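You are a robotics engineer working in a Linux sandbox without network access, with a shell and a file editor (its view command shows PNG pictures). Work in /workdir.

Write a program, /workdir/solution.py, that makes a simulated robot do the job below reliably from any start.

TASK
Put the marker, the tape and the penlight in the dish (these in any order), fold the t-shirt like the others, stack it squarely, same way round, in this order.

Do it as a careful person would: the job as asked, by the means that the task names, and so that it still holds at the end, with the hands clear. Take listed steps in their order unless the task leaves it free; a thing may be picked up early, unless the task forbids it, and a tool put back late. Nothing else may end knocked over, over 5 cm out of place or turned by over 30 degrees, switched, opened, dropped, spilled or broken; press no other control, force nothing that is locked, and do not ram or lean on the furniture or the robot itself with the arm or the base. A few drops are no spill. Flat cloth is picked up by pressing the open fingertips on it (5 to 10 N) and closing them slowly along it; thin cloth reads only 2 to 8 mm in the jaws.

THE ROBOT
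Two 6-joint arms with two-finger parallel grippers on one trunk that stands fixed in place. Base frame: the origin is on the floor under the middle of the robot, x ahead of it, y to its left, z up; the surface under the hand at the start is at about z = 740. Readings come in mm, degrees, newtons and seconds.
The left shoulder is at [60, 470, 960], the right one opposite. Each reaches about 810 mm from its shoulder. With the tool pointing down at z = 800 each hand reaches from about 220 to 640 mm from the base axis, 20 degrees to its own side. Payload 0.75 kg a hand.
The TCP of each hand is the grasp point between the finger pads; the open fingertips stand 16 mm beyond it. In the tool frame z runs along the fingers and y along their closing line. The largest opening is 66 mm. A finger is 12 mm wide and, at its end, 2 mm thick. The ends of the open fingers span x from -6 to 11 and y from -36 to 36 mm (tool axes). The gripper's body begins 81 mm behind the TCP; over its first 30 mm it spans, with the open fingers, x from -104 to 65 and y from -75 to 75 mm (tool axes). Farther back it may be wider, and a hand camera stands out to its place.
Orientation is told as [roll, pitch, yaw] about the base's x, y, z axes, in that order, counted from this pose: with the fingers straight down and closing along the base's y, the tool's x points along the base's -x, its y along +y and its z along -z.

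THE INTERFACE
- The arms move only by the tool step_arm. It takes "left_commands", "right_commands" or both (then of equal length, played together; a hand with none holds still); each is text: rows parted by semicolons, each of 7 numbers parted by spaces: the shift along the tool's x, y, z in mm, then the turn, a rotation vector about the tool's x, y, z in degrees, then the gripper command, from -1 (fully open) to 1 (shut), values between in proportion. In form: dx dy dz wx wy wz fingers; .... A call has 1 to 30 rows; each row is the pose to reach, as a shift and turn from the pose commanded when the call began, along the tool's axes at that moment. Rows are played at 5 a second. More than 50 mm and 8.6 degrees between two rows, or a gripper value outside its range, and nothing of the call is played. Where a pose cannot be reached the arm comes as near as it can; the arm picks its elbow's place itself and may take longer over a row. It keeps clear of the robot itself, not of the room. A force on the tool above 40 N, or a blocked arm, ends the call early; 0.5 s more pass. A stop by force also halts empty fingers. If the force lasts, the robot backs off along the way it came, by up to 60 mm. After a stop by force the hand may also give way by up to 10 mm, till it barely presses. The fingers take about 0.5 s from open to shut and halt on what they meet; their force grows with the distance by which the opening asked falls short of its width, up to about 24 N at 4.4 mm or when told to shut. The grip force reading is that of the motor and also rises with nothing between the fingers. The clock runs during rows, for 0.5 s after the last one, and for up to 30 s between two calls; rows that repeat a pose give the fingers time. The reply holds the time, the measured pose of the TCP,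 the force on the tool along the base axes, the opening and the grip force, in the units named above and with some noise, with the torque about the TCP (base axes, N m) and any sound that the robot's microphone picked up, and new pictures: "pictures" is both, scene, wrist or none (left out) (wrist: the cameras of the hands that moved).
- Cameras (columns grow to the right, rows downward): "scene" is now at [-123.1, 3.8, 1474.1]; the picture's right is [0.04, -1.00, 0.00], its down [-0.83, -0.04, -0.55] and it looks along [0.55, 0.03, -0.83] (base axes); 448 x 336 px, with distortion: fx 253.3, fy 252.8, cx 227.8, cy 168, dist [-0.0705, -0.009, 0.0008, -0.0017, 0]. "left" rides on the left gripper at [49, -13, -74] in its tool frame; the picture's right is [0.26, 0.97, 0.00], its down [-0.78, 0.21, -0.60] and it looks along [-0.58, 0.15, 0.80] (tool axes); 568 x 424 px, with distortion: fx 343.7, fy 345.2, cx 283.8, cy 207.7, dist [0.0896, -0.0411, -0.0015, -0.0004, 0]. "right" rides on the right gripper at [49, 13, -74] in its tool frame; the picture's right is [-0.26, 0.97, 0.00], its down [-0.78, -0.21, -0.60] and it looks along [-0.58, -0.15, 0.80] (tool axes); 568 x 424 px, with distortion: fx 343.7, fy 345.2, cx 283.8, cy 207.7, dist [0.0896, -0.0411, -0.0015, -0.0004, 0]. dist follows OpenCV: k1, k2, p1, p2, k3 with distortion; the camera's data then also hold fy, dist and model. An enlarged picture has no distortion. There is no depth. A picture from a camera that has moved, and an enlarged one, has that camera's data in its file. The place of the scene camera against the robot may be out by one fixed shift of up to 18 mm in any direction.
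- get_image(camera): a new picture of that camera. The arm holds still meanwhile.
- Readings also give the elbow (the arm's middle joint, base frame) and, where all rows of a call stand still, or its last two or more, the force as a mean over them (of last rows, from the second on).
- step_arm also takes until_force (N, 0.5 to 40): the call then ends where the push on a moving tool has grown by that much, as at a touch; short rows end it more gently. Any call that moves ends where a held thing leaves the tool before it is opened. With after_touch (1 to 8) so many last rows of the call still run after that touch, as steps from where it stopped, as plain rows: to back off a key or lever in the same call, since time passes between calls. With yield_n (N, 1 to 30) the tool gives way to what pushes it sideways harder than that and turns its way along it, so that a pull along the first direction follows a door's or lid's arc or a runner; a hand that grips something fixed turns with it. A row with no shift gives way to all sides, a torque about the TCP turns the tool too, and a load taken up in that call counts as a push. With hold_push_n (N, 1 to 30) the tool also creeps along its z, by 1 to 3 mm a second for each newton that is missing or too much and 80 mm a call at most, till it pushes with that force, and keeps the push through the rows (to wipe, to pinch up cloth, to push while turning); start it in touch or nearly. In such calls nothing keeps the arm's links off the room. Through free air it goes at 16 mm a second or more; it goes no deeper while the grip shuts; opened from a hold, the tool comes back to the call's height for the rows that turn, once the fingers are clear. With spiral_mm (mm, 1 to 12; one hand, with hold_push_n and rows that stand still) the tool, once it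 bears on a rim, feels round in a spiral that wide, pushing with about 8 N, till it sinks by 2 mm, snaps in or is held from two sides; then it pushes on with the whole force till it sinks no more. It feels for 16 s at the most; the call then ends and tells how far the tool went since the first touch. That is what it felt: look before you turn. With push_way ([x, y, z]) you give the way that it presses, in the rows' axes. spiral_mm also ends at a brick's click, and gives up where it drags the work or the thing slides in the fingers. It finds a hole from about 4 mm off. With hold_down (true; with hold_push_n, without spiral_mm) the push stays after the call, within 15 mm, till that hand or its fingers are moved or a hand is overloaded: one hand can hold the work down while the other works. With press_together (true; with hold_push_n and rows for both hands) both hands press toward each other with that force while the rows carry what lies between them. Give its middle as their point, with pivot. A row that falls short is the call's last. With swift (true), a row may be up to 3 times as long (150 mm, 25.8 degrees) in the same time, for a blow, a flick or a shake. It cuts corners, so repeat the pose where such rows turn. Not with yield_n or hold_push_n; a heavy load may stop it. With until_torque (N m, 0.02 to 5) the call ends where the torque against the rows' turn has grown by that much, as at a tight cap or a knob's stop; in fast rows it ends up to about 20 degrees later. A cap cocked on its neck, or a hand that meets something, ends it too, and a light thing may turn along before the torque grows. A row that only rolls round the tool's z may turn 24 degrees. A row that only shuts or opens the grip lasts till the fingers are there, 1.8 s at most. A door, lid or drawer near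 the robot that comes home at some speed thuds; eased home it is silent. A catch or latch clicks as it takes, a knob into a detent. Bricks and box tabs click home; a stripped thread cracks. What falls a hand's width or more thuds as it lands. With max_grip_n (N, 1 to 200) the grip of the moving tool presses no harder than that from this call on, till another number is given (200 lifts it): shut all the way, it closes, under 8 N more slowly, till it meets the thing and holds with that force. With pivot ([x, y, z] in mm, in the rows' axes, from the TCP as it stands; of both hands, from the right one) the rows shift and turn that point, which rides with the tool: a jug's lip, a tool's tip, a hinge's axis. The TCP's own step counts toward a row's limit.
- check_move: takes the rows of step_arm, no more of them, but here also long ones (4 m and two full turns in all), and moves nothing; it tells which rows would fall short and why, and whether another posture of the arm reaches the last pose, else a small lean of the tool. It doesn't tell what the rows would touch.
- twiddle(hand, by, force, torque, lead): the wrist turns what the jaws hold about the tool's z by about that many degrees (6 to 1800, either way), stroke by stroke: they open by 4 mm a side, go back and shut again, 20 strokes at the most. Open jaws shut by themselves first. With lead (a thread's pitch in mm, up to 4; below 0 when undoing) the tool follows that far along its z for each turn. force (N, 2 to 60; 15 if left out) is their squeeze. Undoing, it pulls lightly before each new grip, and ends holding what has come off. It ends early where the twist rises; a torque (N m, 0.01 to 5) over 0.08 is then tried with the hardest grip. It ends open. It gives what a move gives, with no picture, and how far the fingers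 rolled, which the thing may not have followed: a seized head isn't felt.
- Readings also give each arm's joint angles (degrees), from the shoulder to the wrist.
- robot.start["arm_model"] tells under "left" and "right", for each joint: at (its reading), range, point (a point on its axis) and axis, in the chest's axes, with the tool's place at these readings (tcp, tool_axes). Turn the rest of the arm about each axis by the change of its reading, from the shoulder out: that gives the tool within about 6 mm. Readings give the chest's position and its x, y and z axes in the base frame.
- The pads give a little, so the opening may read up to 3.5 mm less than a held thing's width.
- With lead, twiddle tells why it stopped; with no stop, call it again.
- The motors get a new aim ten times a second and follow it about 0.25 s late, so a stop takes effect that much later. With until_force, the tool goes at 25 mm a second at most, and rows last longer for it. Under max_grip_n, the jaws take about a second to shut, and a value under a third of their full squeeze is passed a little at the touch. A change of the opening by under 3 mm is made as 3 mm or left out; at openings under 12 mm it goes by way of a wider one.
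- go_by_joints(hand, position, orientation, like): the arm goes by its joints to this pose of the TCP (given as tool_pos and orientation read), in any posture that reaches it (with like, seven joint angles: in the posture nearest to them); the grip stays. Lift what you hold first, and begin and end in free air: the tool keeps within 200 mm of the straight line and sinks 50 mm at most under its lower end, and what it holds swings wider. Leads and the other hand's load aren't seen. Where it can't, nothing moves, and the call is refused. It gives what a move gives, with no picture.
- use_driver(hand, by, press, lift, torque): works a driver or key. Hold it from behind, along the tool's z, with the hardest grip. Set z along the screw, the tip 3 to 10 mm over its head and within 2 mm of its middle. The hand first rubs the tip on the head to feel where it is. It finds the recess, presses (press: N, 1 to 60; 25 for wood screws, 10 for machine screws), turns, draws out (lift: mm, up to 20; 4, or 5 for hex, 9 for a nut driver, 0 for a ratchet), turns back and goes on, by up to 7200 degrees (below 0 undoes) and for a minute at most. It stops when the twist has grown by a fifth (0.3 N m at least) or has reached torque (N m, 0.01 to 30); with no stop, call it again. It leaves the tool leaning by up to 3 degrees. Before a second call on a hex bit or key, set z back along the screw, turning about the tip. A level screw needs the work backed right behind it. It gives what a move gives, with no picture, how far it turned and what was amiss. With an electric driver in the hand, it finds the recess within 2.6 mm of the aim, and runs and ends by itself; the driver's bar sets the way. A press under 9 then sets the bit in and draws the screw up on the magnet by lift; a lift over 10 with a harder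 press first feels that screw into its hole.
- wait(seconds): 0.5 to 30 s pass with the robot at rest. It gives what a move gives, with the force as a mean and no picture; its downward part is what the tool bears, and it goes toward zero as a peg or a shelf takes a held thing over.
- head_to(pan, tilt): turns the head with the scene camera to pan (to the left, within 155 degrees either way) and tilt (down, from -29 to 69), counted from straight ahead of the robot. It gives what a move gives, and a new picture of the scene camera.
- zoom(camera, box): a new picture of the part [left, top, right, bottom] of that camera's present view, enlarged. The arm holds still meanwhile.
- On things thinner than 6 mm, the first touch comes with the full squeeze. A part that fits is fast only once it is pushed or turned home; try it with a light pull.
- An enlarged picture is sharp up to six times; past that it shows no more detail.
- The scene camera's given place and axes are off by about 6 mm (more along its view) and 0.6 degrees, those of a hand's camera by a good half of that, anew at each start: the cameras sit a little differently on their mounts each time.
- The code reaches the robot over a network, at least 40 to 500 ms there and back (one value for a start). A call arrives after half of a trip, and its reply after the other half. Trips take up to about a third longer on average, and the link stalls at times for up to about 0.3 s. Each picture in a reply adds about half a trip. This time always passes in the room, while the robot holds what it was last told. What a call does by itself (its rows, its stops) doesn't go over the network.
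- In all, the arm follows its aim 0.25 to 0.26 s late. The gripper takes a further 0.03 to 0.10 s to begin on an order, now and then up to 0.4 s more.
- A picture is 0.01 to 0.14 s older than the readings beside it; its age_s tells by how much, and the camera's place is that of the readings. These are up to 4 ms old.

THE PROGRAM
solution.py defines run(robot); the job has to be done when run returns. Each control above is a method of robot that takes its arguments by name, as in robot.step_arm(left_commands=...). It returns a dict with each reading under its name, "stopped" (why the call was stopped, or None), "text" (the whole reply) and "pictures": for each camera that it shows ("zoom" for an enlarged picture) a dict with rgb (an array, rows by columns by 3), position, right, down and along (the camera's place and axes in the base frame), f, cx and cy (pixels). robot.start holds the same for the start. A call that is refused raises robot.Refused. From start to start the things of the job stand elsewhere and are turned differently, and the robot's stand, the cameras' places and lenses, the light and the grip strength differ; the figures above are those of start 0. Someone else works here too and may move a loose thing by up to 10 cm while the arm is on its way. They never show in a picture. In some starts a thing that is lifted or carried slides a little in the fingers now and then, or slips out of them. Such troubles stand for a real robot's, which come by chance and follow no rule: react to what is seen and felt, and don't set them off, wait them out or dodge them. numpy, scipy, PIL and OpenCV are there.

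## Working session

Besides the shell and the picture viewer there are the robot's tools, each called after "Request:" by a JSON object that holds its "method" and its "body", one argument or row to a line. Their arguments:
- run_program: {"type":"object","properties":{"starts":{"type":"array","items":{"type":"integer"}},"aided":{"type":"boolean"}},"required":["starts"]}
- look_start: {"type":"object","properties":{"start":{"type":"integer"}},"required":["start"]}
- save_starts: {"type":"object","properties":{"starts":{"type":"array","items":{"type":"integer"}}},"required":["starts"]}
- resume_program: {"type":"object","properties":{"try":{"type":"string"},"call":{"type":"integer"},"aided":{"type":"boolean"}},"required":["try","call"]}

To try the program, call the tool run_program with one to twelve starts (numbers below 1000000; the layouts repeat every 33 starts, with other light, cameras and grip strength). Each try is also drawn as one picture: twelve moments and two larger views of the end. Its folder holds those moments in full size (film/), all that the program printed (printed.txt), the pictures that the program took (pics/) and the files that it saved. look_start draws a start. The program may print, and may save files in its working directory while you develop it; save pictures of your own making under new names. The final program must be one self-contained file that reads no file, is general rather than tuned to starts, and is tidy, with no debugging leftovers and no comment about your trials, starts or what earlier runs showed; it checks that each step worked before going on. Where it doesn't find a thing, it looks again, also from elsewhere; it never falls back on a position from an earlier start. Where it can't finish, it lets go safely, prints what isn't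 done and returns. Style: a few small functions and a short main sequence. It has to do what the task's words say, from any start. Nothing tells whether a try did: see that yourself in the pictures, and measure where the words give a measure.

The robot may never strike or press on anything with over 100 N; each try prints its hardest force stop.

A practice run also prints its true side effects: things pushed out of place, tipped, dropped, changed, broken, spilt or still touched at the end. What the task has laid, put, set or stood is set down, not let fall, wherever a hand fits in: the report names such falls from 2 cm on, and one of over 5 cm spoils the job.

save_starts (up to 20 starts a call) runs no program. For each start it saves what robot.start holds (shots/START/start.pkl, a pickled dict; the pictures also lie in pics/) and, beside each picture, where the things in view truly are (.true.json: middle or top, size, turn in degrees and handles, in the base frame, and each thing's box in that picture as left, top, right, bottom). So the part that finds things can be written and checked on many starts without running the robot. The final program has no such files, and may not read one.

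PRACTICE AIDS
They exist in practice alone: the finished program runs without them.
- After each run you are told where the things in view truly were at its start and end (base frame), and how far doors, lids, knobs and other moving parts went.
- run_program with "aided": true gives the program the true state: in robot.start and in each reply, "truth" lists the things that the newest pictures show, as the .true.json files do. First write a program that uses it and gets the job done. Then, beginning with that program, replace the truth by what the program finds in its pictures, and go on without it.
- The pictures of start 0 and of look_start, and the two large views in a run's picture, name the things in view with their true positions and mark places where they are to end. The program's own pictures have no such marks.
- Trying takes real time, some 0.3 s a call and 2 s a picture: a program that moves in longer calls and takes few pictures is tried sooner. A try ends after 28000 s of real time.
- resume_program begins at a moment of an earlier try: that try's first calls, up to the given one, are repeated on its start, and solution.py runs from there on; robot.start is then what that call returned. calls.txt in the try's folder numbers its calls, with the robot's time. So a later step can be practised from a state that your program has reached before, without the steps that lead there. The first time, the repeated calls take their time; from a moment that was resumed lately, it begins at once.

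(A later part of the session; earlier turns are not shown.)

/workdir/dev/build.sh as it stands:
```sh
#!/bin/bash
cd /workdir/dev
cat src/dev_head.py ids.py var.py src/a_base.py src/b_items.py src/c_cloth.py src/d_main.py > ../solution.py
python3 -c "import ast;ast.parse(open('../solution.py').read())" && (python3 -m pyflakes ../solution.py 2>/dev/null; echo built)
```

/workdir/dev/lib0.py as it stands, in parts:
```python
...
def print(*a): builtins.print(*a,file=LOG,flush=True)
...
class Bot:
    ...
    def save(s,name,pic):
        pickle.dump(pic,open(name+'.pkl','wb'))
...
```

```bash
cd /workdir/dev && cp -r src src_022 && cat rel.py sm.sh && python3 rel.py 021 022; ls ../runs | tail -14
```

```text
from row import *
import os,re
src=open('/workdir/solution.py').read(); cwd=os.getcwd(); os.chdir('/tmp/mock'); G={}; exec(src,G); os.chdir(cwd)
rows=[]
for run in sys.argv[1].split(','):
  for d in sorted(glob.glob(f'../runs/{run}_start*/')):
    L=open(d+'log.txt').read().split('\n'); 
    W={-1:sorted(glob.glob(d+'*wpile0.pkl')),1:sorted(glob.glob(d+'*wpile1.pkl'))}
    if len(W[1])<2: continue
    l=[l for l in L if '] pile [' in l][0]
    v=[float(x) for x in re.findall(r'-?\d+\.?\d*',l[7:])]; pile=G['Pile'](G['Frame'](v[:2],v[2]),*v[3:6])
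    num=lambda l:[float(x) for x in re.findall(r'-?\d+\.?\d*',l[7:])]
    fold=[num(l) for l in L if '  fold ' in l]; pk=[num(l) for l in L if ' packet' in l][0]; co=[num(l) for l in L if ' corner' in l][0]
    out=[]
    for r in (1,-1):
        S={side:G['outlines_on_pile'](loadpic(W[side][0]),loadpic(W[side][r]),pile,side) for side in (-1,1)}
        out+=[round(G['inset'](*S[side],pile.frame,k,side)) for side in (1,-1) for k in (65,pile.length-35)]
    T=loadpic(sorted(glob.glob(d+'*_end?.pkl'),key=lambda f:f[-5])[-1])['TRUTH']; ox,oy=OFF.get(int(d.split('start')[1][:-1])%33,(0,0))
    neck=T['work t-shirt']['neck'][1]-oy+586
    print(d[8:-1].ljust(11),'pk',[int(x) for x in pk[:6]],'turn0 %4.1f'%fold[0][1],'fold %d turn %4.1f'%tuple(fold[-1][:2]),'dc %3d wc %d'%(co[0],co[1]-pile.width/2),'FL NL FR NR',out[:4],out[4:],'neck',int(neck))
    rows.append([fold[-1][0],fold[-1][1],co[0],co[1]-pile.width/2,np.mean(pk[:3]),-np.mean(pk[3:6]),pk[3]-pk[5],fold[0][1]]+out+[neck])
A=np.array(rows); np.set_printoptions(linewidth=200,precision=2,suppress=True)
print('cols: FL NL FR NR | final FL NL FR NR | neck'); 
for i,n in enumerate('fold turn dc wc L R Rskew turn0'.split()): print(n.ljust(6),np.corrcoef(A.T)[i,8:])
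#!/bin/bash
# sm.sh RUN starts : one compact block per start
for s in ${2//,/ }; do echo -n "== $s: "; grep -E " flap | side | pull | packet| corner| held|FAILED" ../runs/$1_start$s/log.txt | grep -v "flap {" | grep -v STOP | cut -c8-150 | sed -e 's/ insets//; s/near,far//; s/, /,/g; s/  */ /g; s/\. / /g; s/\.\]/]/g; s/\[ /[/g; s/flap right/fr/; s/flap left/fl/; s/^ side -1/\n   R/; s/ side 1/ L/' | sed -E 's/(f[rl] [0-9]+ [-0-9.]+) \[.*/\1/' | tr '\n' '|' | sed 's/|   R/\n   R/g; s/||/|/g'; echo; done
021_start14 pk [133, 132, 128, -131, -141, -152] turn0  0.0 fold 275 turn -2.0 dc -11 wc 258 FL NL FR NR [-22, -42, 22, 31] [-9, -38, -1, -5] neck 8
021_start16 pk [124, 122, 118, -155, -150, -149] turn0  2.0 fold 275 turn  0.4 dc   3 wc 272 FL NL FR NR [-41, -27, 34, 11] [-28, -14, -11, -13] neck -1
021_start23 pk [120, 115, 113, -146, -147, -148] turn0  1.3 fold 265 turn  0.8 dc   3 wc 262 FL NL FR NR [-14, -14, 65, 13] [-15, -14, 9, 12] neck 6
021_start24 pk [118, 119, 115, -144, -141, -141] turn0  1.9 fold 265 turn -2.1 dc -13 wc 238 FL NL FR NR [-18, -28, 59, 23] [-16, -19, 11, 8] neck 4
021_start25 pk [122, 121, 118, -148, -153, -155] turn0  0.2 fold 276 turn -2.0 dc  -5 wc 263 FL NL FR NR [-48, -42, 14, 32] [-45, -45, -5, -17] neck 1
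021_start26 pk [118, 121, 120, -143, -139, -142] turn0 -0.4 fold 263 turn -2.5 dc   3 wc 243 FL NL FR NR [-17, -24, 51, 27] [-18, -6, 8, -2] neck 5
021_start27 pk [123, 123, 123, -134, -145, -157] turn0  2.1 fold 273 turn -0.8 dc -11 wc 260 FL NL FR NR [-21, -45, 41, 19] [-9, -34, -4, -10] neck -7
021_start29 pk [125, 118, 117, -132, -141, -153] turn0  1.4 fold 264 turn -1.9 dc   1 wc 260 FL NL FR NR [-20, -20, 37, 11] [-7, -12, 10, 11] neck 11
021_start31 pk [121, 120, 117, -139, -140, -141] turn0 -1.1 fold 264 turn -1.2 dc  -3 wc 257 FL NL FR NR [-18, -33, 32, 17] [-10, -7, 2, -18] neck 13
021_start4  pk [111, 107, 106, -142, -146, -149] turn0  0.5 fold 260 turn -0.2 dc  -8 wc 255 FL NL FR NR [-6, -18, 20, 11] [-5, -8, 8, 7] neck -4
cols: FL NL FR NR | final FL NL FR NR | neck
fold   [-0.81 -0.75 -0.39  0.45 -0.57 -0.82 -0.86 -0.62 -0.28]
turn   [ 0.09  0.4   0.16 -0.71  0.08  0.26 -0.22  0.11 -0.35]
dc     [-0.15  0.57  0.25 -0.39 -0.22  0.53  0.01  0.05  0.31]
wc     [-0.52 -0.12 -0.41 -0.34 -0.27 -0.25 -0.68 -0.37 -0.16]
L      [-0.42 -0.69 -0.15  0.55 -0.11 -0.58 -0.49 -0.43  0.25]
R      [-0.69 -0.07 -0.26 -0.09 -0.74 -0.37 -0.6  -0.28 -0.58]
Rskew  [ 0.13 -0.42 -0.34  0.12  0.41 -0.49 -0.04  0.06 -0.03]
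turn0  [-0.12  0.11  0.38 -0.41  0.   -0.13 -0.1   0.36 -0.51]
021_start31
021_start4
022_start0
022_start13
022_start18
022_start2
022_start20
022_start21
022_start25
022_start28
022_start30
022_start32
022_start6
022_start7
```

```bash
cd /workdir/dev && cat fin.py && cat ids.py | cut -c1-300 && cat ../runs/022_start18/log.txt | grep -v "STOP" | cut -c1-260
```

```text
from row import *
run=sys.argv[1]; ims=[]; w=int(sys.argv[4]) if len(sys.argv)>4 else 400
for s in sys.argv[2].split(','):
    f=sorted(glob.glob(f'../runs/{run}_start{s}/*_end?.pkl'),key=lambda f:f[-5])
    if not f: continue
    p=loadpic(f[-1]); ox,oy=OFF.get(int(s)%33,(0,0))
    im=ortho([p],z=795,xr=(160+ox,600+ox),yr=(-805+oy,-365+oy),res=440/w,grid=False)[:w,:w].copy()
    im=np.clip(im*(150/np.median(im[im[...,2]>im[...,0]*1.3][:,2])),0,255).astype(np.uint8)
    ims.append(label(im,s+' '+f[-1][-8:-4]))
sheet(ims,int(sys.argv[3]),'out/b.png')
IDS={(335.2, 109.0, 1046.3): 0, (338.8, 97.3, 982.9): 1, (339.7, 701.4, 1061.3): 2, (339.2, 94.1, 1006.1): 3, (339.7, 95.6, 984.2): 4, (386.6, 154.9, 953.5): 5, (342.3, 83.7, 1021.2): 6, (319.0, 151.1, 1013.1): 7, (328.2, 129.4, 1037.6): 8, (277.4, 79.5, 1067.4): 9, (265.2, 116.2, 1076.8): 10, (262.
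[  15] calib [ -1.8  -1.7 -18.3  -0.   -0.1  -0.6] [[-1.0, -2.0], [6.0, 0.0], [3.0, -2.0], [-2.0, 0.0], [4.0, 0.0], [-6.0, 1.0], [1.0, 2.0], [-4.0, -0.0]]
[  23] pile top 775.4812296769362
[  27] pile [ 609. -535.] -0.2 [356. 275. 775.]
[  45] dish [344. 432.] 174 445.55831269115623 [345.0, 436.0, 755.0]
[  51] pick left penlight [559. 401.] 81 (array([558., 402.]), 79, 19) {'centre': [560.0, 404.0, 749.0], 'yaw': 80.0}
[  56]  jaws [ 0.2 -0.   0. ]
[  56]  aside [ 3.4 -0.6] [0.  2.1 0.8]
[  59]  down (0, 1.0) [ 0.5 -0.8 -0.1]
[  62]  lifted True 29.2
[  71]  set [316. 473.] -6 [ 2.2 -3.   0.5] 29.2
[  81] pick right tape [ 472. -297.] 99 (array([ 470., -297.]), 99, 26) {'centre': [471.0, -299.0, 753.0], 'yaw': -82.0}
[  86]  jaws [2.7 0.4 0. ]
[  86]  aside [2.5 0.4] [ 1.1 -0.4 -0.5]
[  87]  down (0, 4.5) [-1.  -0.5 -0.3]
[  90]  lifted True 51.6
[ 109]  set [309. -68.] 106 [-0.8  0.9  0.5] 51.6
[ 143] pick left tape [313. -73.] 104 (array([310., -72.]), 105, 26) {'centre': [311.0, -72.0, 756.0], 'yaw': -75.0}
[ 154]  jaws [0. 0. 0.]
[ 154]  aside [0.7 0.2] [-2.3  0.3 -5. ]
[ 177]  down (0, 4.5) [ 1.3 -1.6  1.8]
[ 193]  likeness 2545 0.99
[ 193]  lifted True 51.2
[ 210]  set [398. 433.] -6 [-1.6 -5.2  3. ] 51.2
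[ 218] pick right marker [ 337. -313.] 159 (array([ 337., -313.]), 159, 20) {'centre': [337.0, -314.0, 751.0], 'yaw': -22.0}
[ 223]  jaws [-0.9 -2.3  0. ]
[ 223]  aside [1.4 3.5] [-0.7  0.8 -0.4]
[ 228]  down (0, 1.5) [ 2.   1.2 -0.5]
[ 232]  lifted True 16.0
[ 246]  set [309. -68.] 106 [1.8 2.3 0.8] 16.0
[ 263] pick left marker [314. -78.] 107 (array([311., -78.]), 107, 20) {'centre': [313.0, -76.0, 755.0], 'yaw': 107.0}
[ 270]  jaws [2.4 0.7 0. ]
[ 270]  aside [-2.9 -0.9] [-1.7 -0.7 -2.6]
[ 280]  down (0, 1.5) [-0.1  1.1 -2.7]
[ 303]  likeness 1888 0.98
[ 303]  lifted True 16.4
[ 315]  set [339. 393.] -6 [1.3 2.7 1.3] 16.4
[ 322] items done 179.5 [[-35, -5, 0, 93, 1, 92, -34], [-35, -5, 0, 91, 0, 94, -35]]
[ 323] init {'own': [[299, -241, 742], [231, 225, 750], [619, 330, 747], [729, -348, 744]], 'nec': [773.0, -9.0, 742.0], 'top': 784.0, 'cor': [[610, 339, 745], [231, 225, 750], [299, -241, 742], [729, -348, 744]]} [[432, -536, 769, -89.0], [450, -543, 749, -91
[ 323]  shirt [776.  -5.] 9.4 506 81
[ 340]  press {'left': ([-0.4, -1.3, 1.9], 12.8)}
[ 348]  press {'left': ([-0.1, -1.8, 4.6], 20.3)}
[ 384] freed {'own': [[299, -241, 742], [269, 214, 745], [619, 330, 747], [729, -348, 744]], 'nec': [773.0, -9.0, 742.0], 'top': 785.0, 'cor': [[610, 339, 745], [269, 214, 745], [299, -241, 742], [729, -348, 744]]} [[432, -536, 769, -89.0], [450, -543, 749, -9
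[ 384]  hem 72 {'left': array([291., 186., 740.]), 'right': array([ 311., -206.,  740.])} [[18, 2, 0, 104, 0, 73, -71], [18, 1, 0, 104, 0, 74, -71]]
[ 397]  press {'left': ([2.4, -1.4, 4.1], 17.3), 'right': ([3.1, 1.0, 4.4], 15.5)}
[ 467]  pinch {'left': 4.6, 'right': 2.0} t 204.8
[ 514]  neck [653. -11.] 31 430 [641.0, -11.0, 742.0]
[ 531]  neck [621. -12.] -1 464.5302888624359 [609.0, -13.0, 742.0]
[ 534] up {'own': [[152, -253, 1075], [154, 222, 1063], [489, 331, 747], [485, -353, 745]], 'nec': [607.0, -13.0, 742.0], 'top': 1083.0, 'cor': [[481, 341, 745], [153, 224, 1076], [152, -253, 1075], [476, -362, 743]]} [[432, -536, 769, -89.0], [450, -543, 749,
[ 627] rawover {'own': [[502, -254, 785], [495, 220, 770], [489, 332, 747], [485, -354, 745]], 'nec': [607.0, -13.0, 742.0], 'top': 792.0, 'cor': [[481, 342, 745], [251, 237, 743], [250, -252, 746], [476, -363, 743]]} [[432, -536, 769, -89.0], [450, -543, 749,
[ 661] half {'own': [[505, -239, 779], [498, 212, 766], [489, 332, 747], [485, -354, 745]], 'nec': [607.0, -13.0, 742.0], 'top': 779.0, 'cor': [[481, 342, 745], [251, 237, 742], [249, -252, 746], [476, -363, 743]]} [[432, -536, 769, -89.0], [450, -543, 749, -9
[ 661]  shirt [613. -11.] -0.3
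[ 688]  press {'right': ([0.8, 0.3, 4.1], 16.0)}
[ 725]  pinch {'right': 2.8} t 239.2
[ 793]  flap right 128 9.9 [229.  10.]
[ 814]  flap right 128 0.9 [229.  30.]
[ 868]  press {'left': ([2.3, -0.5, 4.4], 16.3)}
[ 905]  pinch {'left': 2.8} t 260.2
[ 979]  flap left 113 1.9 [222. -50.]
[1026]  packet [125, 120, 118, -135, -128, -126] 251
[1026]  fold 509 turned 1.1 neck [614.  -9.] [604.0, -11.0, 742.0]
[1026] flap {'own': [[526, -115, 763], [535, 90, 763], [402, 46, 770], [405, -64, 769]], 'nec': [604.0, -11.0, 742.0], 'top': 792.0, 'cor': [[591, 121, 747], [248, 110, 765], [236, -121, 766], [595, -144, 746]]} [[432, -536, 769, -89.0], [450, -543, 749, -91.0
[1056]  press {'right': ([3.1, 3.5, 10.8], 17.1)}
[1110]  pinch {'right': 6.0} t 280.6
[1110]  way [   4. -258.]
[1175]  fold 273 turned 4.2 neck [ 618. -267.] [603.0, -244.0, 742.0]
[1196]  fold 253 turned 3.6 neck [ 618. -267.] [603.0, -265.0, 742.0]
[1240] dragged {'own': [[526, -367, 763], [536, -160, 764], [404, -206, 768], [407, -320, 770]], 'nec': [606.0, -262.0, 742.0], 'top': 789.0, 'cor': [[592, -130, 747], [246, -152, 763], [251, -390, 755], [597, -395, 741]]} [[432, -536, 769, -89.0], [450, -543,
[1241]  corner [ 15. 398.] 23
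[1292]  press {'right': ([-0.9, 3.5, 4.0], 8.3)}
[1348]  pinch {'right': 8.2} t 300.1
[1600] end0 {'own': [[526, -387, 783], [527, -591, 792], [449, -492, 785], [414, -451, 780]], 'nec': [610.0, -488.0, 781.0], 'top': 833.0, 'cor': [[600, -361, 774], [253, -396, 811], [271, -615, 803], [584, -600, 783]]} [[432, -536, 769, -89.0], [450, -543, 74
[1600]  side -1 insets [46, 22, 13, 12, 39] near,far [10. 19.]
[1600]  side 1 insets [-34, -30, -21, -13, -8] near,far [-6. -1.]
[1600]  pull 314 42 -8 35 -10
[1600]  pull 60 58 -35 51 17
[1699]  ppinch [1. 0. 4.] [1.5, -1.6, 3.9] -3 [1.4, -3.2, 9.9] 8.8
[1732]  held 8.0
[1848]  ppinch [-1.  0.  2.] [2.2, -2.0, 4.2] -5 [8.4, -4.2, 11.0] 4.2
[1893]  held 4.0
[1948] end1 {'own': [[526, -392, 787], [544, -640, 793], [477, -514, 789], [415, -460, 780]], 'nec': [611.0, -511.0, 781.0], 'top': 825.0, 'cor': [[596, -368, 771], [254, -406, 816], [267, -664, 804], [602, -667, 786]]} [[432, -535, 769, -89.0], [449, -541, 74
[1948]  side -1 insets [1, -3, 15, 1, 7] near,far [ 5. -7.]
[1948]  side 1 insets [-26, -18, -17, -8, -8] near,far [-7. -3.]
[1948]  keep 319 7 -8 8 -7
[1948]  keep 60 2 -28 10 8
[1960] dish [343. 346.] 175 345.7729187011719 [344.0, 350.0, 755.0]
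[1964] done 366.9
```

```bash
cd /workdir/dev && ./build.sh && python3 rel.py 022 2>&1 | tail -24; python3 fin.py 022 28,30,0,13,7,6,20,25,32,21,18,2 4 380
```

```text
built
022_start0  pk [112, 111, 109, -142, -137, -137] turn0  2.2 fold 251 turn  2.7 dc   9 wc 251 FL NL FR NR [-14, -7, 35, 14] [-5, -4, 3, 6] neck -13
022_start13 pk [110, 114, 114, -144, -144, -145] turn0  2.8 fold 261 turn -1.6 dc -23 wc 238 FL NL FR NR [0, -23, 31, 29] [7, -1, 0, 4] neck -17
022_start18 pk [125, 120, 118, -135, -128, -126] turn0  1.1 fold 253 turn  3.6 dc  15 wc 260 FL NL FR NR [-35, -8, 48, 39] [-27, -8, 1, 7] neck 25
022_start2  pk [120, 116, 114, -138, -137, -140] turn0  0.6 fold 256 turn -1.9 dc   0 wc 246 FL NL FR NR [-12, -6, 43, 28] [-12, -6, 43, 28] neck 18
022_start20 pk [107, 107, 103, -138, -138, -140] turn0  0.6 fold 236 turn -0.5 dc   3 wc 231 FL NL FR NR [-2, -1, 38, 18] [2, 0, -2, 14] neck -12
022_start21 pk [115, 109, 109, -133, -135, -137] turn0 -0.9 fold 238 turn -0.9 dc   2 wc 235 FL NL FR NR [-8, 7, 13, 6] [-8, 7, 13, 6] neck 19
022_start25 pk [122, 120, 119, -132, -134, -133] turn0 -1.2 fold 255 turn -1.6 dc  13 wc 246 FL NL FR NR [-16, -13, 14, 21] [-12, -12, 15, 1] neck 35
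022_start28 pk [111, 109, 103, -138, -138, -134] turn0  2.7 fold 250 turn  4.0 dc  10 wc 255 FL NL FR NR [-24, -20, 42, 47] [-6, -1, 3, 3] neck -8
022_start30 pk [110, 115, 117, -144, -143, -147] turn0  0.7 fold 261 turn -1.7 dc  -4 wc 250 FL NL FR NR [-28, -26, 44, 27] [-16, 1, -1, -3] neck -7
022_start32 pk [116, 116, 119, -133, -132, -131] turn0 -1.2 fold 251 turn -4.2 dc  -7 wc 230 FL NL FR NR [-12, -19, 12, 24] [-8, -13, 13, 0] neck 23
022_start6  pk [114, 118, 115, -130, -132, -132] turn0  0.1 fold 250 turn -1.2 dc  -4 wc 228 FL NL FR NR [0, -17, 22, 23] [-6, -9, 11, 5] neck 16
022_start7  pk [128, 126, 125, -136, -134, -131] turn0  0.8 fold 252 turn  2.0 dc  17 wc 251 FL NL FR NR [-15, -24, 54, 27] [-19, -6, 10, 3] neck 18
cols: FL NL FR NR | final FL NL FR NR | neck
fold   [-0.33 -0.73  0.25  0.47 -0.22 -0.35  0.1  -0.2  -0.02]
turn   [-0.5   0.05  0.61  0.44 -0.31  0.17 -0.37 -0.03 -0.21]
dc     [-0.55  0.23  0.34  0.12 -0.65 -0.18  0.03  0.02  0.39]
wc     [-0.84 -0.19  0.67  0.56 -0.63 -0.   -0.1  -0.06 -0.01]
L      [-0.3  -0.34  0.16  0.15 -0.71 -0.61  0.31 -0.13  0.72]
R      [ 0.15 -0.22  0.25 -0.05  0.49  0.58 -0.2   0.05 -0.79]
Rskew  [ 0.57  0.18 -0.47 -0.51  0.48  0.37  0.27  0.15 -0.08]
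turn0  [-0.11 -0.29  0.62  0.51  0.27  0.32 -0.38  0.07 -0.76]
```

View /workdir/dev/out/b.png

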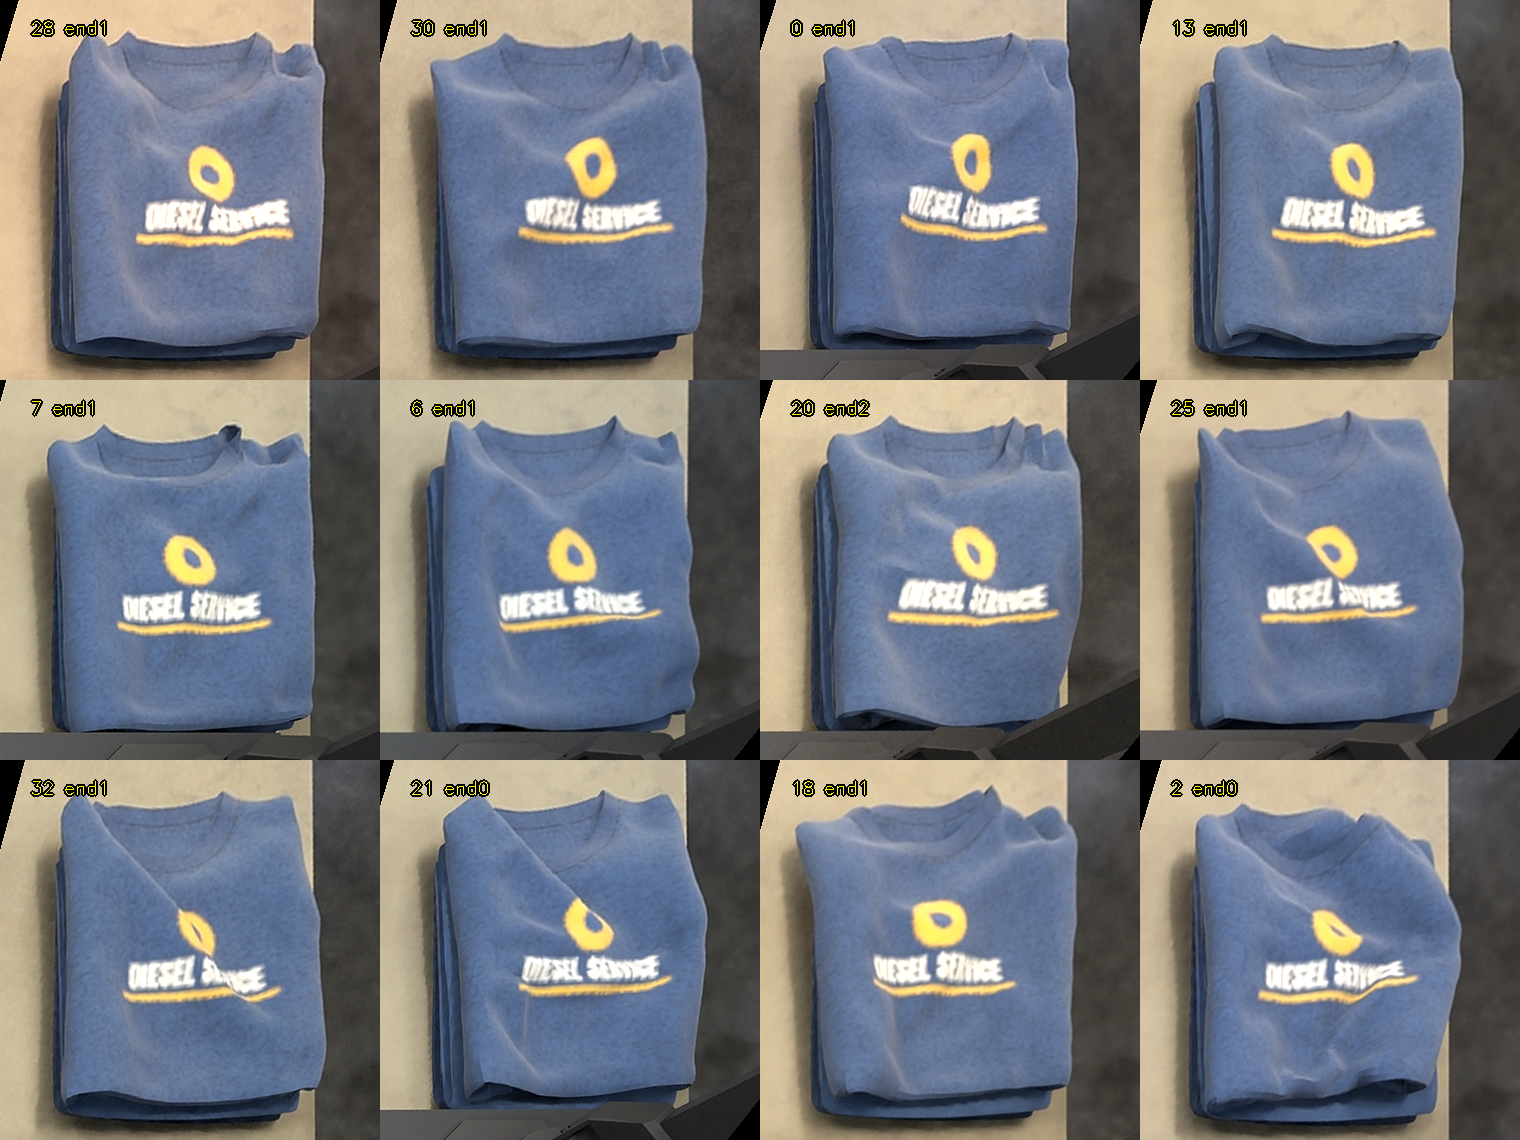

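```bash
cd /workdir && for r in 021 022; do for d in runs/${r}_start*; do echo -n "$d: "; grep -E "\] dish " $d/log.txt | cut -c8-60 | tr '\n' '|'; echo; done; done; ls runs/022_start0 | head -80; python3 - <<'E'
import json,glob
for s in range(33):
    f=glob.glob(f'/workdir/shots/{s}/pics/*scene.true.json')
    if not f: continue
    t=json.load(open(f[0])); 
    t=t if isinstance(t,list) else t.get('things',t)
    for x in t:
        if x['name']=='dish': print(s,x.get('centre'),x.get('yaw'),end=' | ')
E
```

```text
runs/021_start14: dish [308. 430.] 3 442.2158549260697 [309.0, 434.0, 7|dish [306. 353.] 180 349.4757385253906 [306.0, 357.0,|
runs/021_start16: dish [307. 436.] 171 443.9197418481892 [303.0, 436.0,|dish [306. 390.] 173 383.9178466796875 [303.0, 390.0,|
runs/021_start23: dish [294. 383.] 2 394.8773849260444 [289.0, 388.0, 7|dish [292. 333.] 0 331.91754150390625 [283.0, 339.0, |
runs/021_start24: dish [309. 430.] 0 444.71625411107993 [308.0, 435.0, |dish [313. 366.] 3 362.50250244140625 [313.0, 370.0, |
runs/021_start25: dish [298. 384.] 11 394.8117518728358 [299.0, 387.0, |
runs/021_start26: dish [314. 384.] 4 395.70787932358155 [317.0, 390.0, |dish [322. 283.] 15 272.25830078125 [326.0, 288.0, 75|
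runs/021_start27: dish [352. 433.] 174 444.55545497235 [352.0, 435.0, 7|dish [355. 397.] 177 392.7409973144531 [355.0, 399.0,|
runs/021_start28: dish [376. 375.] 177 386.8543254003653 [379.0, 379.0,|
runs/021_start29: dish [367. 393.] 8 396.45554462226244 [369.0, 391.0, |dish [368. 306.] 10 298.4186706542969 [370.0, 304.0, |
runs/021_start30: dish [371. 444.] 6 443.95901977056513 [373.0, 440.0, |
runs/021_start31: dish [307. 385.] 179 394.2959318578922 [310.0, 386.0,|dish [305. 272.] 175 267.2510681152344 [304.0, 274.0,|
runs/021_start4: dish [352. 388.] 1 393.92658162835926 [354.0, 389.0, |dish [346. 301.] 178 295.4046630859375 [347.0, 302.0,|
runs/022_start0: dish [318. 385.] 165 395.66540141791654 [319.0, 388.0|dish [313. 308.] 166 301.34271240234375 [311.0, 311.0|
runs/022_start13: dish [346. 448.] 4 446.0047432547641 [347.0, 440.0, 7|dish [346. 399.] 5 385.9118347167969 [347.0, 393.0, 7|
runs/022_start18: dish [344. 432.] 174 445.55831269115623 [345.0, 436.0|dish [343. 346.] 175 345.7729187011719 [344.0, 350.0,|
runs/022_start2: dish [404. 396.] 10 396.52936422746524 [404.0, 392.0,|
runs/022_start20: dish [306. 332.] 161 344.1707998700298 [306.0, 334.0,|dish [297. 290.] 161 286.08184814453125 [297.0, 292.0|
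runs/022_start21: dish [314. 385.] 172 396.57907577991983 [317.0, 386.0|dish [307. 353.] 166 350.5304260253906 [306.0, 355.0,|
runs/022_start25: dish [299. 384.] 11 394.5972297683115 [299.0, 387.0, |dish [298. 332.] 11 326.9396057128906 [299.0, 335.0, |
runs/022_start28: dish [376. 377.] 176 387.64536868407646 [379.0, 381.0|dish [368. 343.] 172 341.5347900390625 [371.0, 347.0,|
runs/022_start30: dish [372. 444.] 6 443.5433735508866 [374.0, 440.0, 7|dish [377. 378.] 12 364.1357421875 [379.0, 374.0, 755|
runs/022_start32: dish [351. 450.] 1 446.4930628539456 [352.0, 440.0, 7|dish [352. 381.] 8 363.29339599609375 [354.0, 371.0, |
runs/022_start6: dish [313. 390.] 9 395.0234675880508 [314.0, 389.0, 7|dish [313. 285.] 13 275.2159118652344 [314.0, 284.0, |
runs/022_start7: dish [295. 447.] 4 446.00222831756406 [292.0, 441.0, |dish [301. 384.] 4 375.3321533203125 [298.0, 379.0, 7|
00_pick_penlight.pkl
01_hand_penlight.pkl
02_lifted_penlight.pkl
03_in_penlight.pkl
04_pick_tape.pkl
05_hand_tape.pkl
06_lifted_tape.pkl
07_pick_tape.pkl
08_hand_tape.pkl
09_lifted_tape.pkl
10_in_tape.pkl
11_pick_marker.pkl
12_hand_marker.pkl
13_lifted_marker.pkl
14_pick_marker.pkl
15_hand_marker.pkl
16_lifted_marker.pkl
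17_in_marker.pkl
18_init.pkl
19_freed.pkl
20_up.pkl
21_rawover.pkl
22_half.pkl
23_wpile0.pkl
24_wpile1.pkl
25_sidefold.pkl
26_sidefold.pkl
27_sidefold.pkl
28_flap.pkl
29_dragged.pkl
30_rawturn1.pkl
31_rawturn2.pkl
32_rawturn3.pkl
33_wpile0.pkl
34_wpile1.pkl
35_end0.pkl
36_wpile0.pkl
37_wpile1.pkl
38_end1.pkl
39_rawdish.pkl
calls.txt
film
film.png
log.txt
pics
printed.txt
solution.py
0 None -106.0 | 0 [314.0, 303.0, 755.0] -106.0 | 1 None -91.0 | 1 [308.0, 309.0, 755.0] -91.0 | 2 None -76.0 | 3 None -78.0 | 3 [417.0, 321.0, 755.0] -78.0 | 4 None -87.0 | 4 [358.0, 297.0, 755.0] -87.0 | 5 None -83.0 | 5 [315.0, 272.0, 755.0] -83.0 | 6 None -85.0 | 6 [311.0, 273.0, 755.0] -85.0 | 7 None -84.0 | 7 [297.0, 370.0, 755.0] -84.0 | 8 None -100.0 | 8 [356.0, 277.0, 755.0] -100.0 | 9 None -98.0 | 9 [313.0, 294.0, 755.0] -98.0 | 10 None -90.0 | 10 [308.0, 309.0, 755.0] -90.0 | 11 None -99.0 | 11 [323.0, 278.0, 755.0] -99.0 | 12 None -93.0 | 12 [337.0, 365.0, 755.0] -93.0 | 13 None -87.0 | 13 [349.0, 380.0, 755.0] -87.0 | 14 None -84.0 | 14 [316.0, 352.0, 755.0] -84.0 | 15 None -100.0 | 15 [296.0, 277.0, 755.0] -100.0 | 16 None -99.0 | 16 [302.0, 384.0, 755.0] -99.0 | 17 None -88.0 | 17 [301.0, 266.0, 755.0] -88.0 | 18 None -96.0 | 18 [346.0, 349.0, 755.0] -96.0 | 19 None -87.0 | 19 [347.0, 307.0, 755.0] -87.0 | 20 None -109.0 | 20 [302.0, 288.0, 755.0] -109.0 | 21 None -91.0 | 21 [324.0, 351.0, 755.0] -91.0 | 22 None -102.0 | 22 [349.0, 351.0, 755.0] -102.0 | 23 None -87.0 | 23 [292.0, 337.0, 755.0] -87.0 | 24 None -91.0 | 24 [309.0, 366.0, 755.0] -91.0 | 25 None -79.0 | 25 [303.0, 329.0, 755.0] -79.0 | 26 None -97.0 | 26 [303.0, 278.0, 755.0] -97.0 | 27 None -97.0 | 27 [350.0, 395.0, 755.0] -97.0 | 28 None -91.0 | 28 [384.0, 344.0, 755.0] -91.0 | 29 None -85.0 | 29 [368.0, 297.0, 755.0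] -85.0 | 30 None -88.0 | 30 [372.0, 361.0, 755.0] -88.0 | 31 None -87.0 | 31 [316.0, 268.0, 755.0] -87.0 | 32 None -94.0 | 32 [347.0, 354.0, 755.0] -94.0 | 
```

```bash
cd /workdir/dev && cat mock.py && cat row.py && cat st.py && cat ../runs/022_start0/printed.txt | head; sed -n 1,5p ../runs/022_start0/calls.txt | cut -c1-200; wc -l ../runs/022_start0/calls.txt; ls ../runs/022_start0/pics | head -8; ls ../runs/022_start0/pics | wc -l; ls ../runs/022_start0/film; df -h /workdir | tail -1
```

```text
import os,sys,pickle,numpy as np
os.makedirs('/tmp/mock',exist_ok=True); os.chdir('/tmp/mock')
src=open('/workdir/solution.py').read(); G={}; exec(src,G)
from scipy.spatial.transform import Rotation as Rot
import inspect
R11='/workdir/runs/011_start0/'; D=pickle.load(open('/workdir/runs/012_start6/data.pkl','rb'))
class M:
    Refused=Exception
    def __init__(s,sid):
        s.start=pickle.load(open(f'/workdir/shots/{sid}/start.pkl','rb')); s.s=dict(s.start,stopped=None,text=''); s.n=0
    def get_image(s,camera): return {'pictures':{camera:D['scene']}}
    def head_to(s,**k): return {'pictures':{'scene':D['scene']}}
    def step_arm(s,until_force=None,hold_push_n=None,**k):
        s.s=dict(s.s); s.n+=1
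        for key,t in k.items():
            h=key[:-9]; rows=np.array([[float(x) for x in r.split()] for r in t.split(';')]); assert len(rows)<=30
            a=np.vstack([np.zeros(7),rows]); assert np.linalg.norm(np.diff(a[:,:3],axis=0),axis=1).max()<=50,rows
            r=Rot.from_rotvec(a[:,3:6],degrees=True); assert np.degrees((r[:-1].inv()*r[1:]).magnitude()).max()<8.6
            R=Rot.from_euler('xyz',s.s[h+'_orientation'],degrees=True).as_matrix()@G['DOWN']
            p=np.array(s.s[h+'_tool_pos'])+R@rows[-1,:3]
            if until_force and len(k)==1: p[2]=793
            s.s[h+'_tool_pos']=p.tolist(); s.s[h+'_orientation']=Rot.from_matrix(R@r[-1].as_matrix()@G['DOWN']).as_euler('xyz',degrees=True).tolist(); s.s[h+'_width']=max(3,(1-rows[-1,6])*33)
            s.s['t']+=len(rows)/5/len(k)+.3
        return s.s
    def zoom(s,camera,box):
        if camera!='scene':
            import glob; st=[f.function for f in inspect.stack()]
            return {'pictures':{'zoom':pickle.load(open(glob.glob('/workdir/runs/016_start9/*_w%s01.pkl'%('end' if 'square_corners' in st else 'dragged'))[0],'rb'))}}
        st=[f.function for f in inspect.stack()]; assert box[2]>box[0] and box[3]>box[1],box
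        for f,p in (('survey_pile',D['R']),('free_hem',D['M']),('take_hem',D['M']),('fold_hem','02_up2'),('fold_side','04_half'),('draw_to_pile','05_flap'),('draw_packet','05_flap'),('turn_onto_pile','07_dragged'),('pile_state','08_end'),('square_corners','08_end')):
            if f in st: return {'pictures':{'zoom':pickle.load(open(R11+p+'.pkl','rb')) if isinstance(p,str) else p}}
        return {'pictures':{'zoom':pickle.load(open(R11+'04_half.pkl','rb')) if 'spread_shirt' in st else D['M']}}
G['Eyes'].calibrate=lambda *a:None
if os.environ.get('ITEMS'):
    m=M(0); a,e=G['Arms'](m),G['Eyes'](m); G['K'].update(G['BASE']); t=G['spot_thing'](D['M'],'marker'); G['spot_thing']=lambda *a,**k:t; G['holds']=lambda *a:True; G['find']=lambda *a:t
    try: G['put_in_dish'](a,e,'marker',t,t,G['relay_spot'](D['M']))
    except G['Failed'] as f: print(f)
LF=G['left_fold']; G['left_fold']=lambda o,s,p:LF(o,s,p) if s.neck[1]>-200 else 262; G['free_hem']=lambda *a,**k:False; G['find']=lambda a,e,n,near=None:G['Thing'](np.array([300.,400]),0); G['slide_dish']=lambda a,e,d,y:d; G['put_in_dish']=lambda a,e,n,t,d,r:d; G['pick']=lambda *a:False
G['TRUTH']['work t-shirt']={'corners':[[526, -438, 793], [191, -448, 797], [193, -677, 777], [507, -723, 799]]}
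for sid in map(int,sys.argv[1:]):
    m=M(sid); G['run'](m); print(sid,m.n,m.s['t'])
from viz import *
OFF={2:(100,0),3:(100,0),4:(50,0),19:(50,0),28:(50,0),20:(0,-50),**{k:(0,50) for k in (7,14,16,24)},**{k:(50,50) for k in (12,13,18,22,27,30,32)}}
def tile(f,n,s,w):
    p=loadpic(f); ox,oy=OFF.get(s%33,(0,0))
    if n.startswith('end'): im=ortho([p],z=795,xr=(160+ox,600+ox),yr=(-820+oy,-380+oy),res=440/w,grid=False); cv2.rectangle(im,(int(63*w/440),int(32*w/440)),(int(349*w/440),int(404*w/440)),(255,255,255),1)
    elif n=='flap': im=ortho([p],z=750,xr=(170+ox,610+ox),yr=(-290+oy,150+oy),res=440/w,grid=False)
    elif n=='dragged': im=ortho([p],z=750,xr=(170+ox,610+ox),yr=(-580+oy,-140+oy),res=440/w,grid=False)
    elif n.startswith('rawturn'): im=ortho([p],z=800,xr=(160+ox,660+ox),yr=(-720+oy,-220+oy),res=500/w,grid=False)
    elif n in('half','init','freed'): im=ortho([p],z=745,xr=(150,930),yr=(-450+oy,330+oy),res=780/w,grid=False)
    else: im=cv2.resize(p['rgb'],(w,int(w*p['rgb'].shape[0]/p['rgb'].shape[1])),interpolation=cv2.INTER_AREA)
    o=np.zeros((w,w,3),np.uint8); im=im[:w,:w]; o[:im.shape[0],:im.shape[1]]=im; cv2.putText(o,f'{s} {n}',(3,12),0,.42,(0,0,0),3); cv2.putText(o,f'{s} {n}',(3,12),0,.42,(255,255,0),1); return o
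if __name__=='__main__':
    run,starts,names,cols=sys.argv[1],sys.argv[2].split(','),sys.argv[3].split(','),int(sys.argv[4]); w=int(sys.argv[5]) if len(sys.argv)>5 else 1440//cols; ims=[]
    for s in starts:
        for n in names:
            f=sorted(glob.glob(f'../runs/{run}_start{s}/[0-9]*_{n}.pkl'))
            ims.append(tile(f[-1],n,int(s),w) if f else np.zeros((w,w,3),np.uint8))
    sheet(ims,cols,'out/b.png')
from row import *
run=sys.argv[1]
for s in sys.argv[2].split(','):
    for n in sys.argv[3].split(','):
        for f in glob.glob(f'../runs/{run}_start{s}/*_{n}.pkl'):
            T=loadpic(f)['TRUTH']; t=T['work t-shirt']; o=np.array(T.get('pile',[[0,0]])[0][:2]) if 'pile' in T else None
            off=OFF.get(int(s)%33,(0,0))
            c=np.array(t['corners'])[:,:2]-off; m=c.mean(0); c=[c[np.argmax((c-m)@v)] for v in ((1,1),(-1,1),(-1,-1),(1,-1))]
            print(s.rjust(2),n.ljust(7),'FL,NL,NR,FR',' '.join('%d,%d'%tuple(p) for p in c),'neck %d,%d'%tuple(np.array(t['neck'][:2])-off),'top',int(t['top_z']),t.get('lies_open'))
1 1.2 s head_to
2 4.3 s step_arm
3 4.4 s zoom
4 4.7 s zoom
5 7.2 s step_arm
277 ../runs/022_start0/calls.txt
000_left.json
000_left.png
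000_right.json
000_right.png
000_scene.json
000_scene.png
001_scene.json
001_scene.png
182
00_0s.png
01_18s.png
02_34s.png
03_58s.png
04_80s.png
05_104s.png
06_125s.png
07_155s.png
08_197s.png
09_252s.png
10_298s.png
11_356s.png
/dev/vda        252G  6.5G   75G   8% /
```

Request:
{"method": "save_starts", "body": {
  "starts": [33,34,35,36,37,38,39,40,41,42,43,44]
}}

```text
shots/33: start.pkl, pics/000_scene.true.json, pics/000_right.true.json, pics/000_left.true.json
shots/34: start.pkl, pics/000_scene.true.json, pics/000_right.true.json, pics/000_left.true.json
shots/35: start.pkl, pics/000_scene.true.json, pics/000_right.true.json, pics/000_left.true.json
shots/36: start.pkl, pics/000_scene.true.json, pics/000_right.true.json, pics/000_left.true.json
shots/37: start.pkl, pics/000_scene.true.json, pics/000_right.true.json, pics/000_left.true.json
shots/38: start.pkl, pics/000_scene.true.json, pics/000_right.true.json, pics/000_left.true.json
shots/39: start.pkl, pics/000_scene.true.json, pics/000_right.true.json, pics/000_left.true.json
shots/40: start.pkl, pics/000_scene.true.json, pics/000_right.true.json, pics/000_left.true.json
shots/41: start.pkl, pics/000_scene.true.json, pics/000_right.true.json, pics/000_left.true.json
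shots/42: start.pkl, pics/000_scene.true.json, pics/000_right.true.json, pics/000_left.true.json
shots/43: start.pkl, pics/000_scene.true.json, pics/000_right.true.json, pics/000_left.true.json
shots/44: start.pkl, pics/000_scene.true.json, pics/000_right.true.json, pics/000_left.true.json
```

```bash
cd /workdir && python3 - <<'E'
import pickle,json,glob,numpy as np
from PIL import Image
ims=[]
for s in range(33,45):
    a=pickle.load(open(f'shots/{s}/start.pkl','rb')); b=pickle.load(open(f'shots/{s-33}/start.pkl','rb'))
    def tr(s):
        t=json.load(open(f'shots/{s}/pics/000_scene.true.json')); t=t if isinstance(t,list) else t.get('things',t)
        return {x['name']:x.get('centre') for x in t if x['name'] in('dish','marker') and x.get('centre')}
    print(s,a['left_tool_pos'],b['left_tool_pos'],tr(s),tr(s-33))
    ims.append(np.array(Image.open(f'shots/{s}/pics/000_scene.png').convert('RGB').resize((380,285))))
Image.fromarray(np.vstack([np.hstack(ims[i:i+4]) for i in (0,4,8)])).save('dev/out/b.png')
E
```

```text
33 [276.6, 80.3, 1079.8] [335.2, 109.0, 1046.3] {'marker': [273.0, -326.0, 751.0], 'dish': [314.0, 303.0, 755.0]} {'marker': [273.0, -326.0, 751.0], 'dish': [314.0, 303.0, 755.0]}
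34 [326.6, 133.7, 1023.1] [338.8, 97.3, 982.9] {'marker': [333.0, -344.0, 751.0], 'dish': [308.0, 309.0, 755.0]} {'marker': [333.0, -344.0, 751.0], 'dish': [308.0, 309.0, 755.0]}
35 [381.0, 168.5, 974.0] [339.7, 701.4, 1061.3] {'marker': [390.0, -339.0, 751.0], 'dish': [413.0, 285.0, 755.0]} {'marker': [390.0, -339.0, 751.0]}
36 [320.8, 146.6, 1011.7] [339.2, 94.1, 1006.1] {'marker': [372.0, -355.0, 751.0], 'dish': [417.0, 321.0, 755.0]} {'marker': [372.0, -355.0, 751.0], 'dish': [417.0, 321.0, 755.0]}
37 [318.1, 154.4, 1020.2] [339.7, 95.6, 984.2] {'marker': [333.0, -336.0, 751.0], 'dish': [358.0, 297.0, 755.0]} {'marker': [333.0, -336.0, 751.0], 'dish': [358.0, 297.0, 755.0]}
38 [275.1, 87.5, 1080.8] [386.6, 154.9, 953.5] {'marker': [279.0, -356.0, 751.0], 'dish': [315.0, 272.0, 755.0]} {'marker': [279.0, -356.0, 751.0], 'dish': [315.0, 272.0, 755.0]}
39 [332.3, 118.5, 1052.3] [342.3, 83.7, 1021.2] {'marker': [342.0, -344.0, 751.0], 'dish': [311.0, 273.0, 755.0]} {'marker': [342.0, -344.0, 751.0], 'dish': [311.0, 273.0, 755.0]}
40 [327.2, 133.1, 1056.5] [319.0, 151.1, 1013.1] {'marker': [269.0, -334.0, 751.0], 'dish': [297.0, 370.0, 755.0]} {'marker': [269.0, -334.0, 751.0], 'dish': [297.0, 370.0, 755.0]}
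41 [340.1, 91.0, 978.0] [328.2, 129.4, 1037.6] {'marker': [296.0, -342.0, 751.0], 'dish': [356.0, 277.0, 755.0]} {'marker': [296.0, -342.0, 751.0], 'dish': [356.0, 277.0, 755.0]}
42 [341.5, 86.8, 1041.4] [277.4, 79.5, 1067.4] {'marker': [306.0, -332.0, 751.0], 'dish': [313.0, 294.0, 755.0]} {'marker': [306.0, -332.0, 751.0], 'dish': [313.0, 294.0, 755.0]}
43 [279.5, 73.0, 1063.9] [265.2, 116.2, 1076.8] {'marker': [321.0, -360.0, 751.0], 'dish': [308.0, 309.0, 755.0]} {'marker': [321.0, -360.0, 751.0], 'dish': [308.0, 309.0, 755.0]}
44 [330.4, 124.7, 1043.6] [262.9, 121.8, 1078.2] {'marker': [270.0, -320.0, 751.0], 'dish': [323.0, 278.0, 755.0]} {'marker': [270.0, -320.0, 751.0], 'dish': [323.0, 278.0, 755.0]}
```

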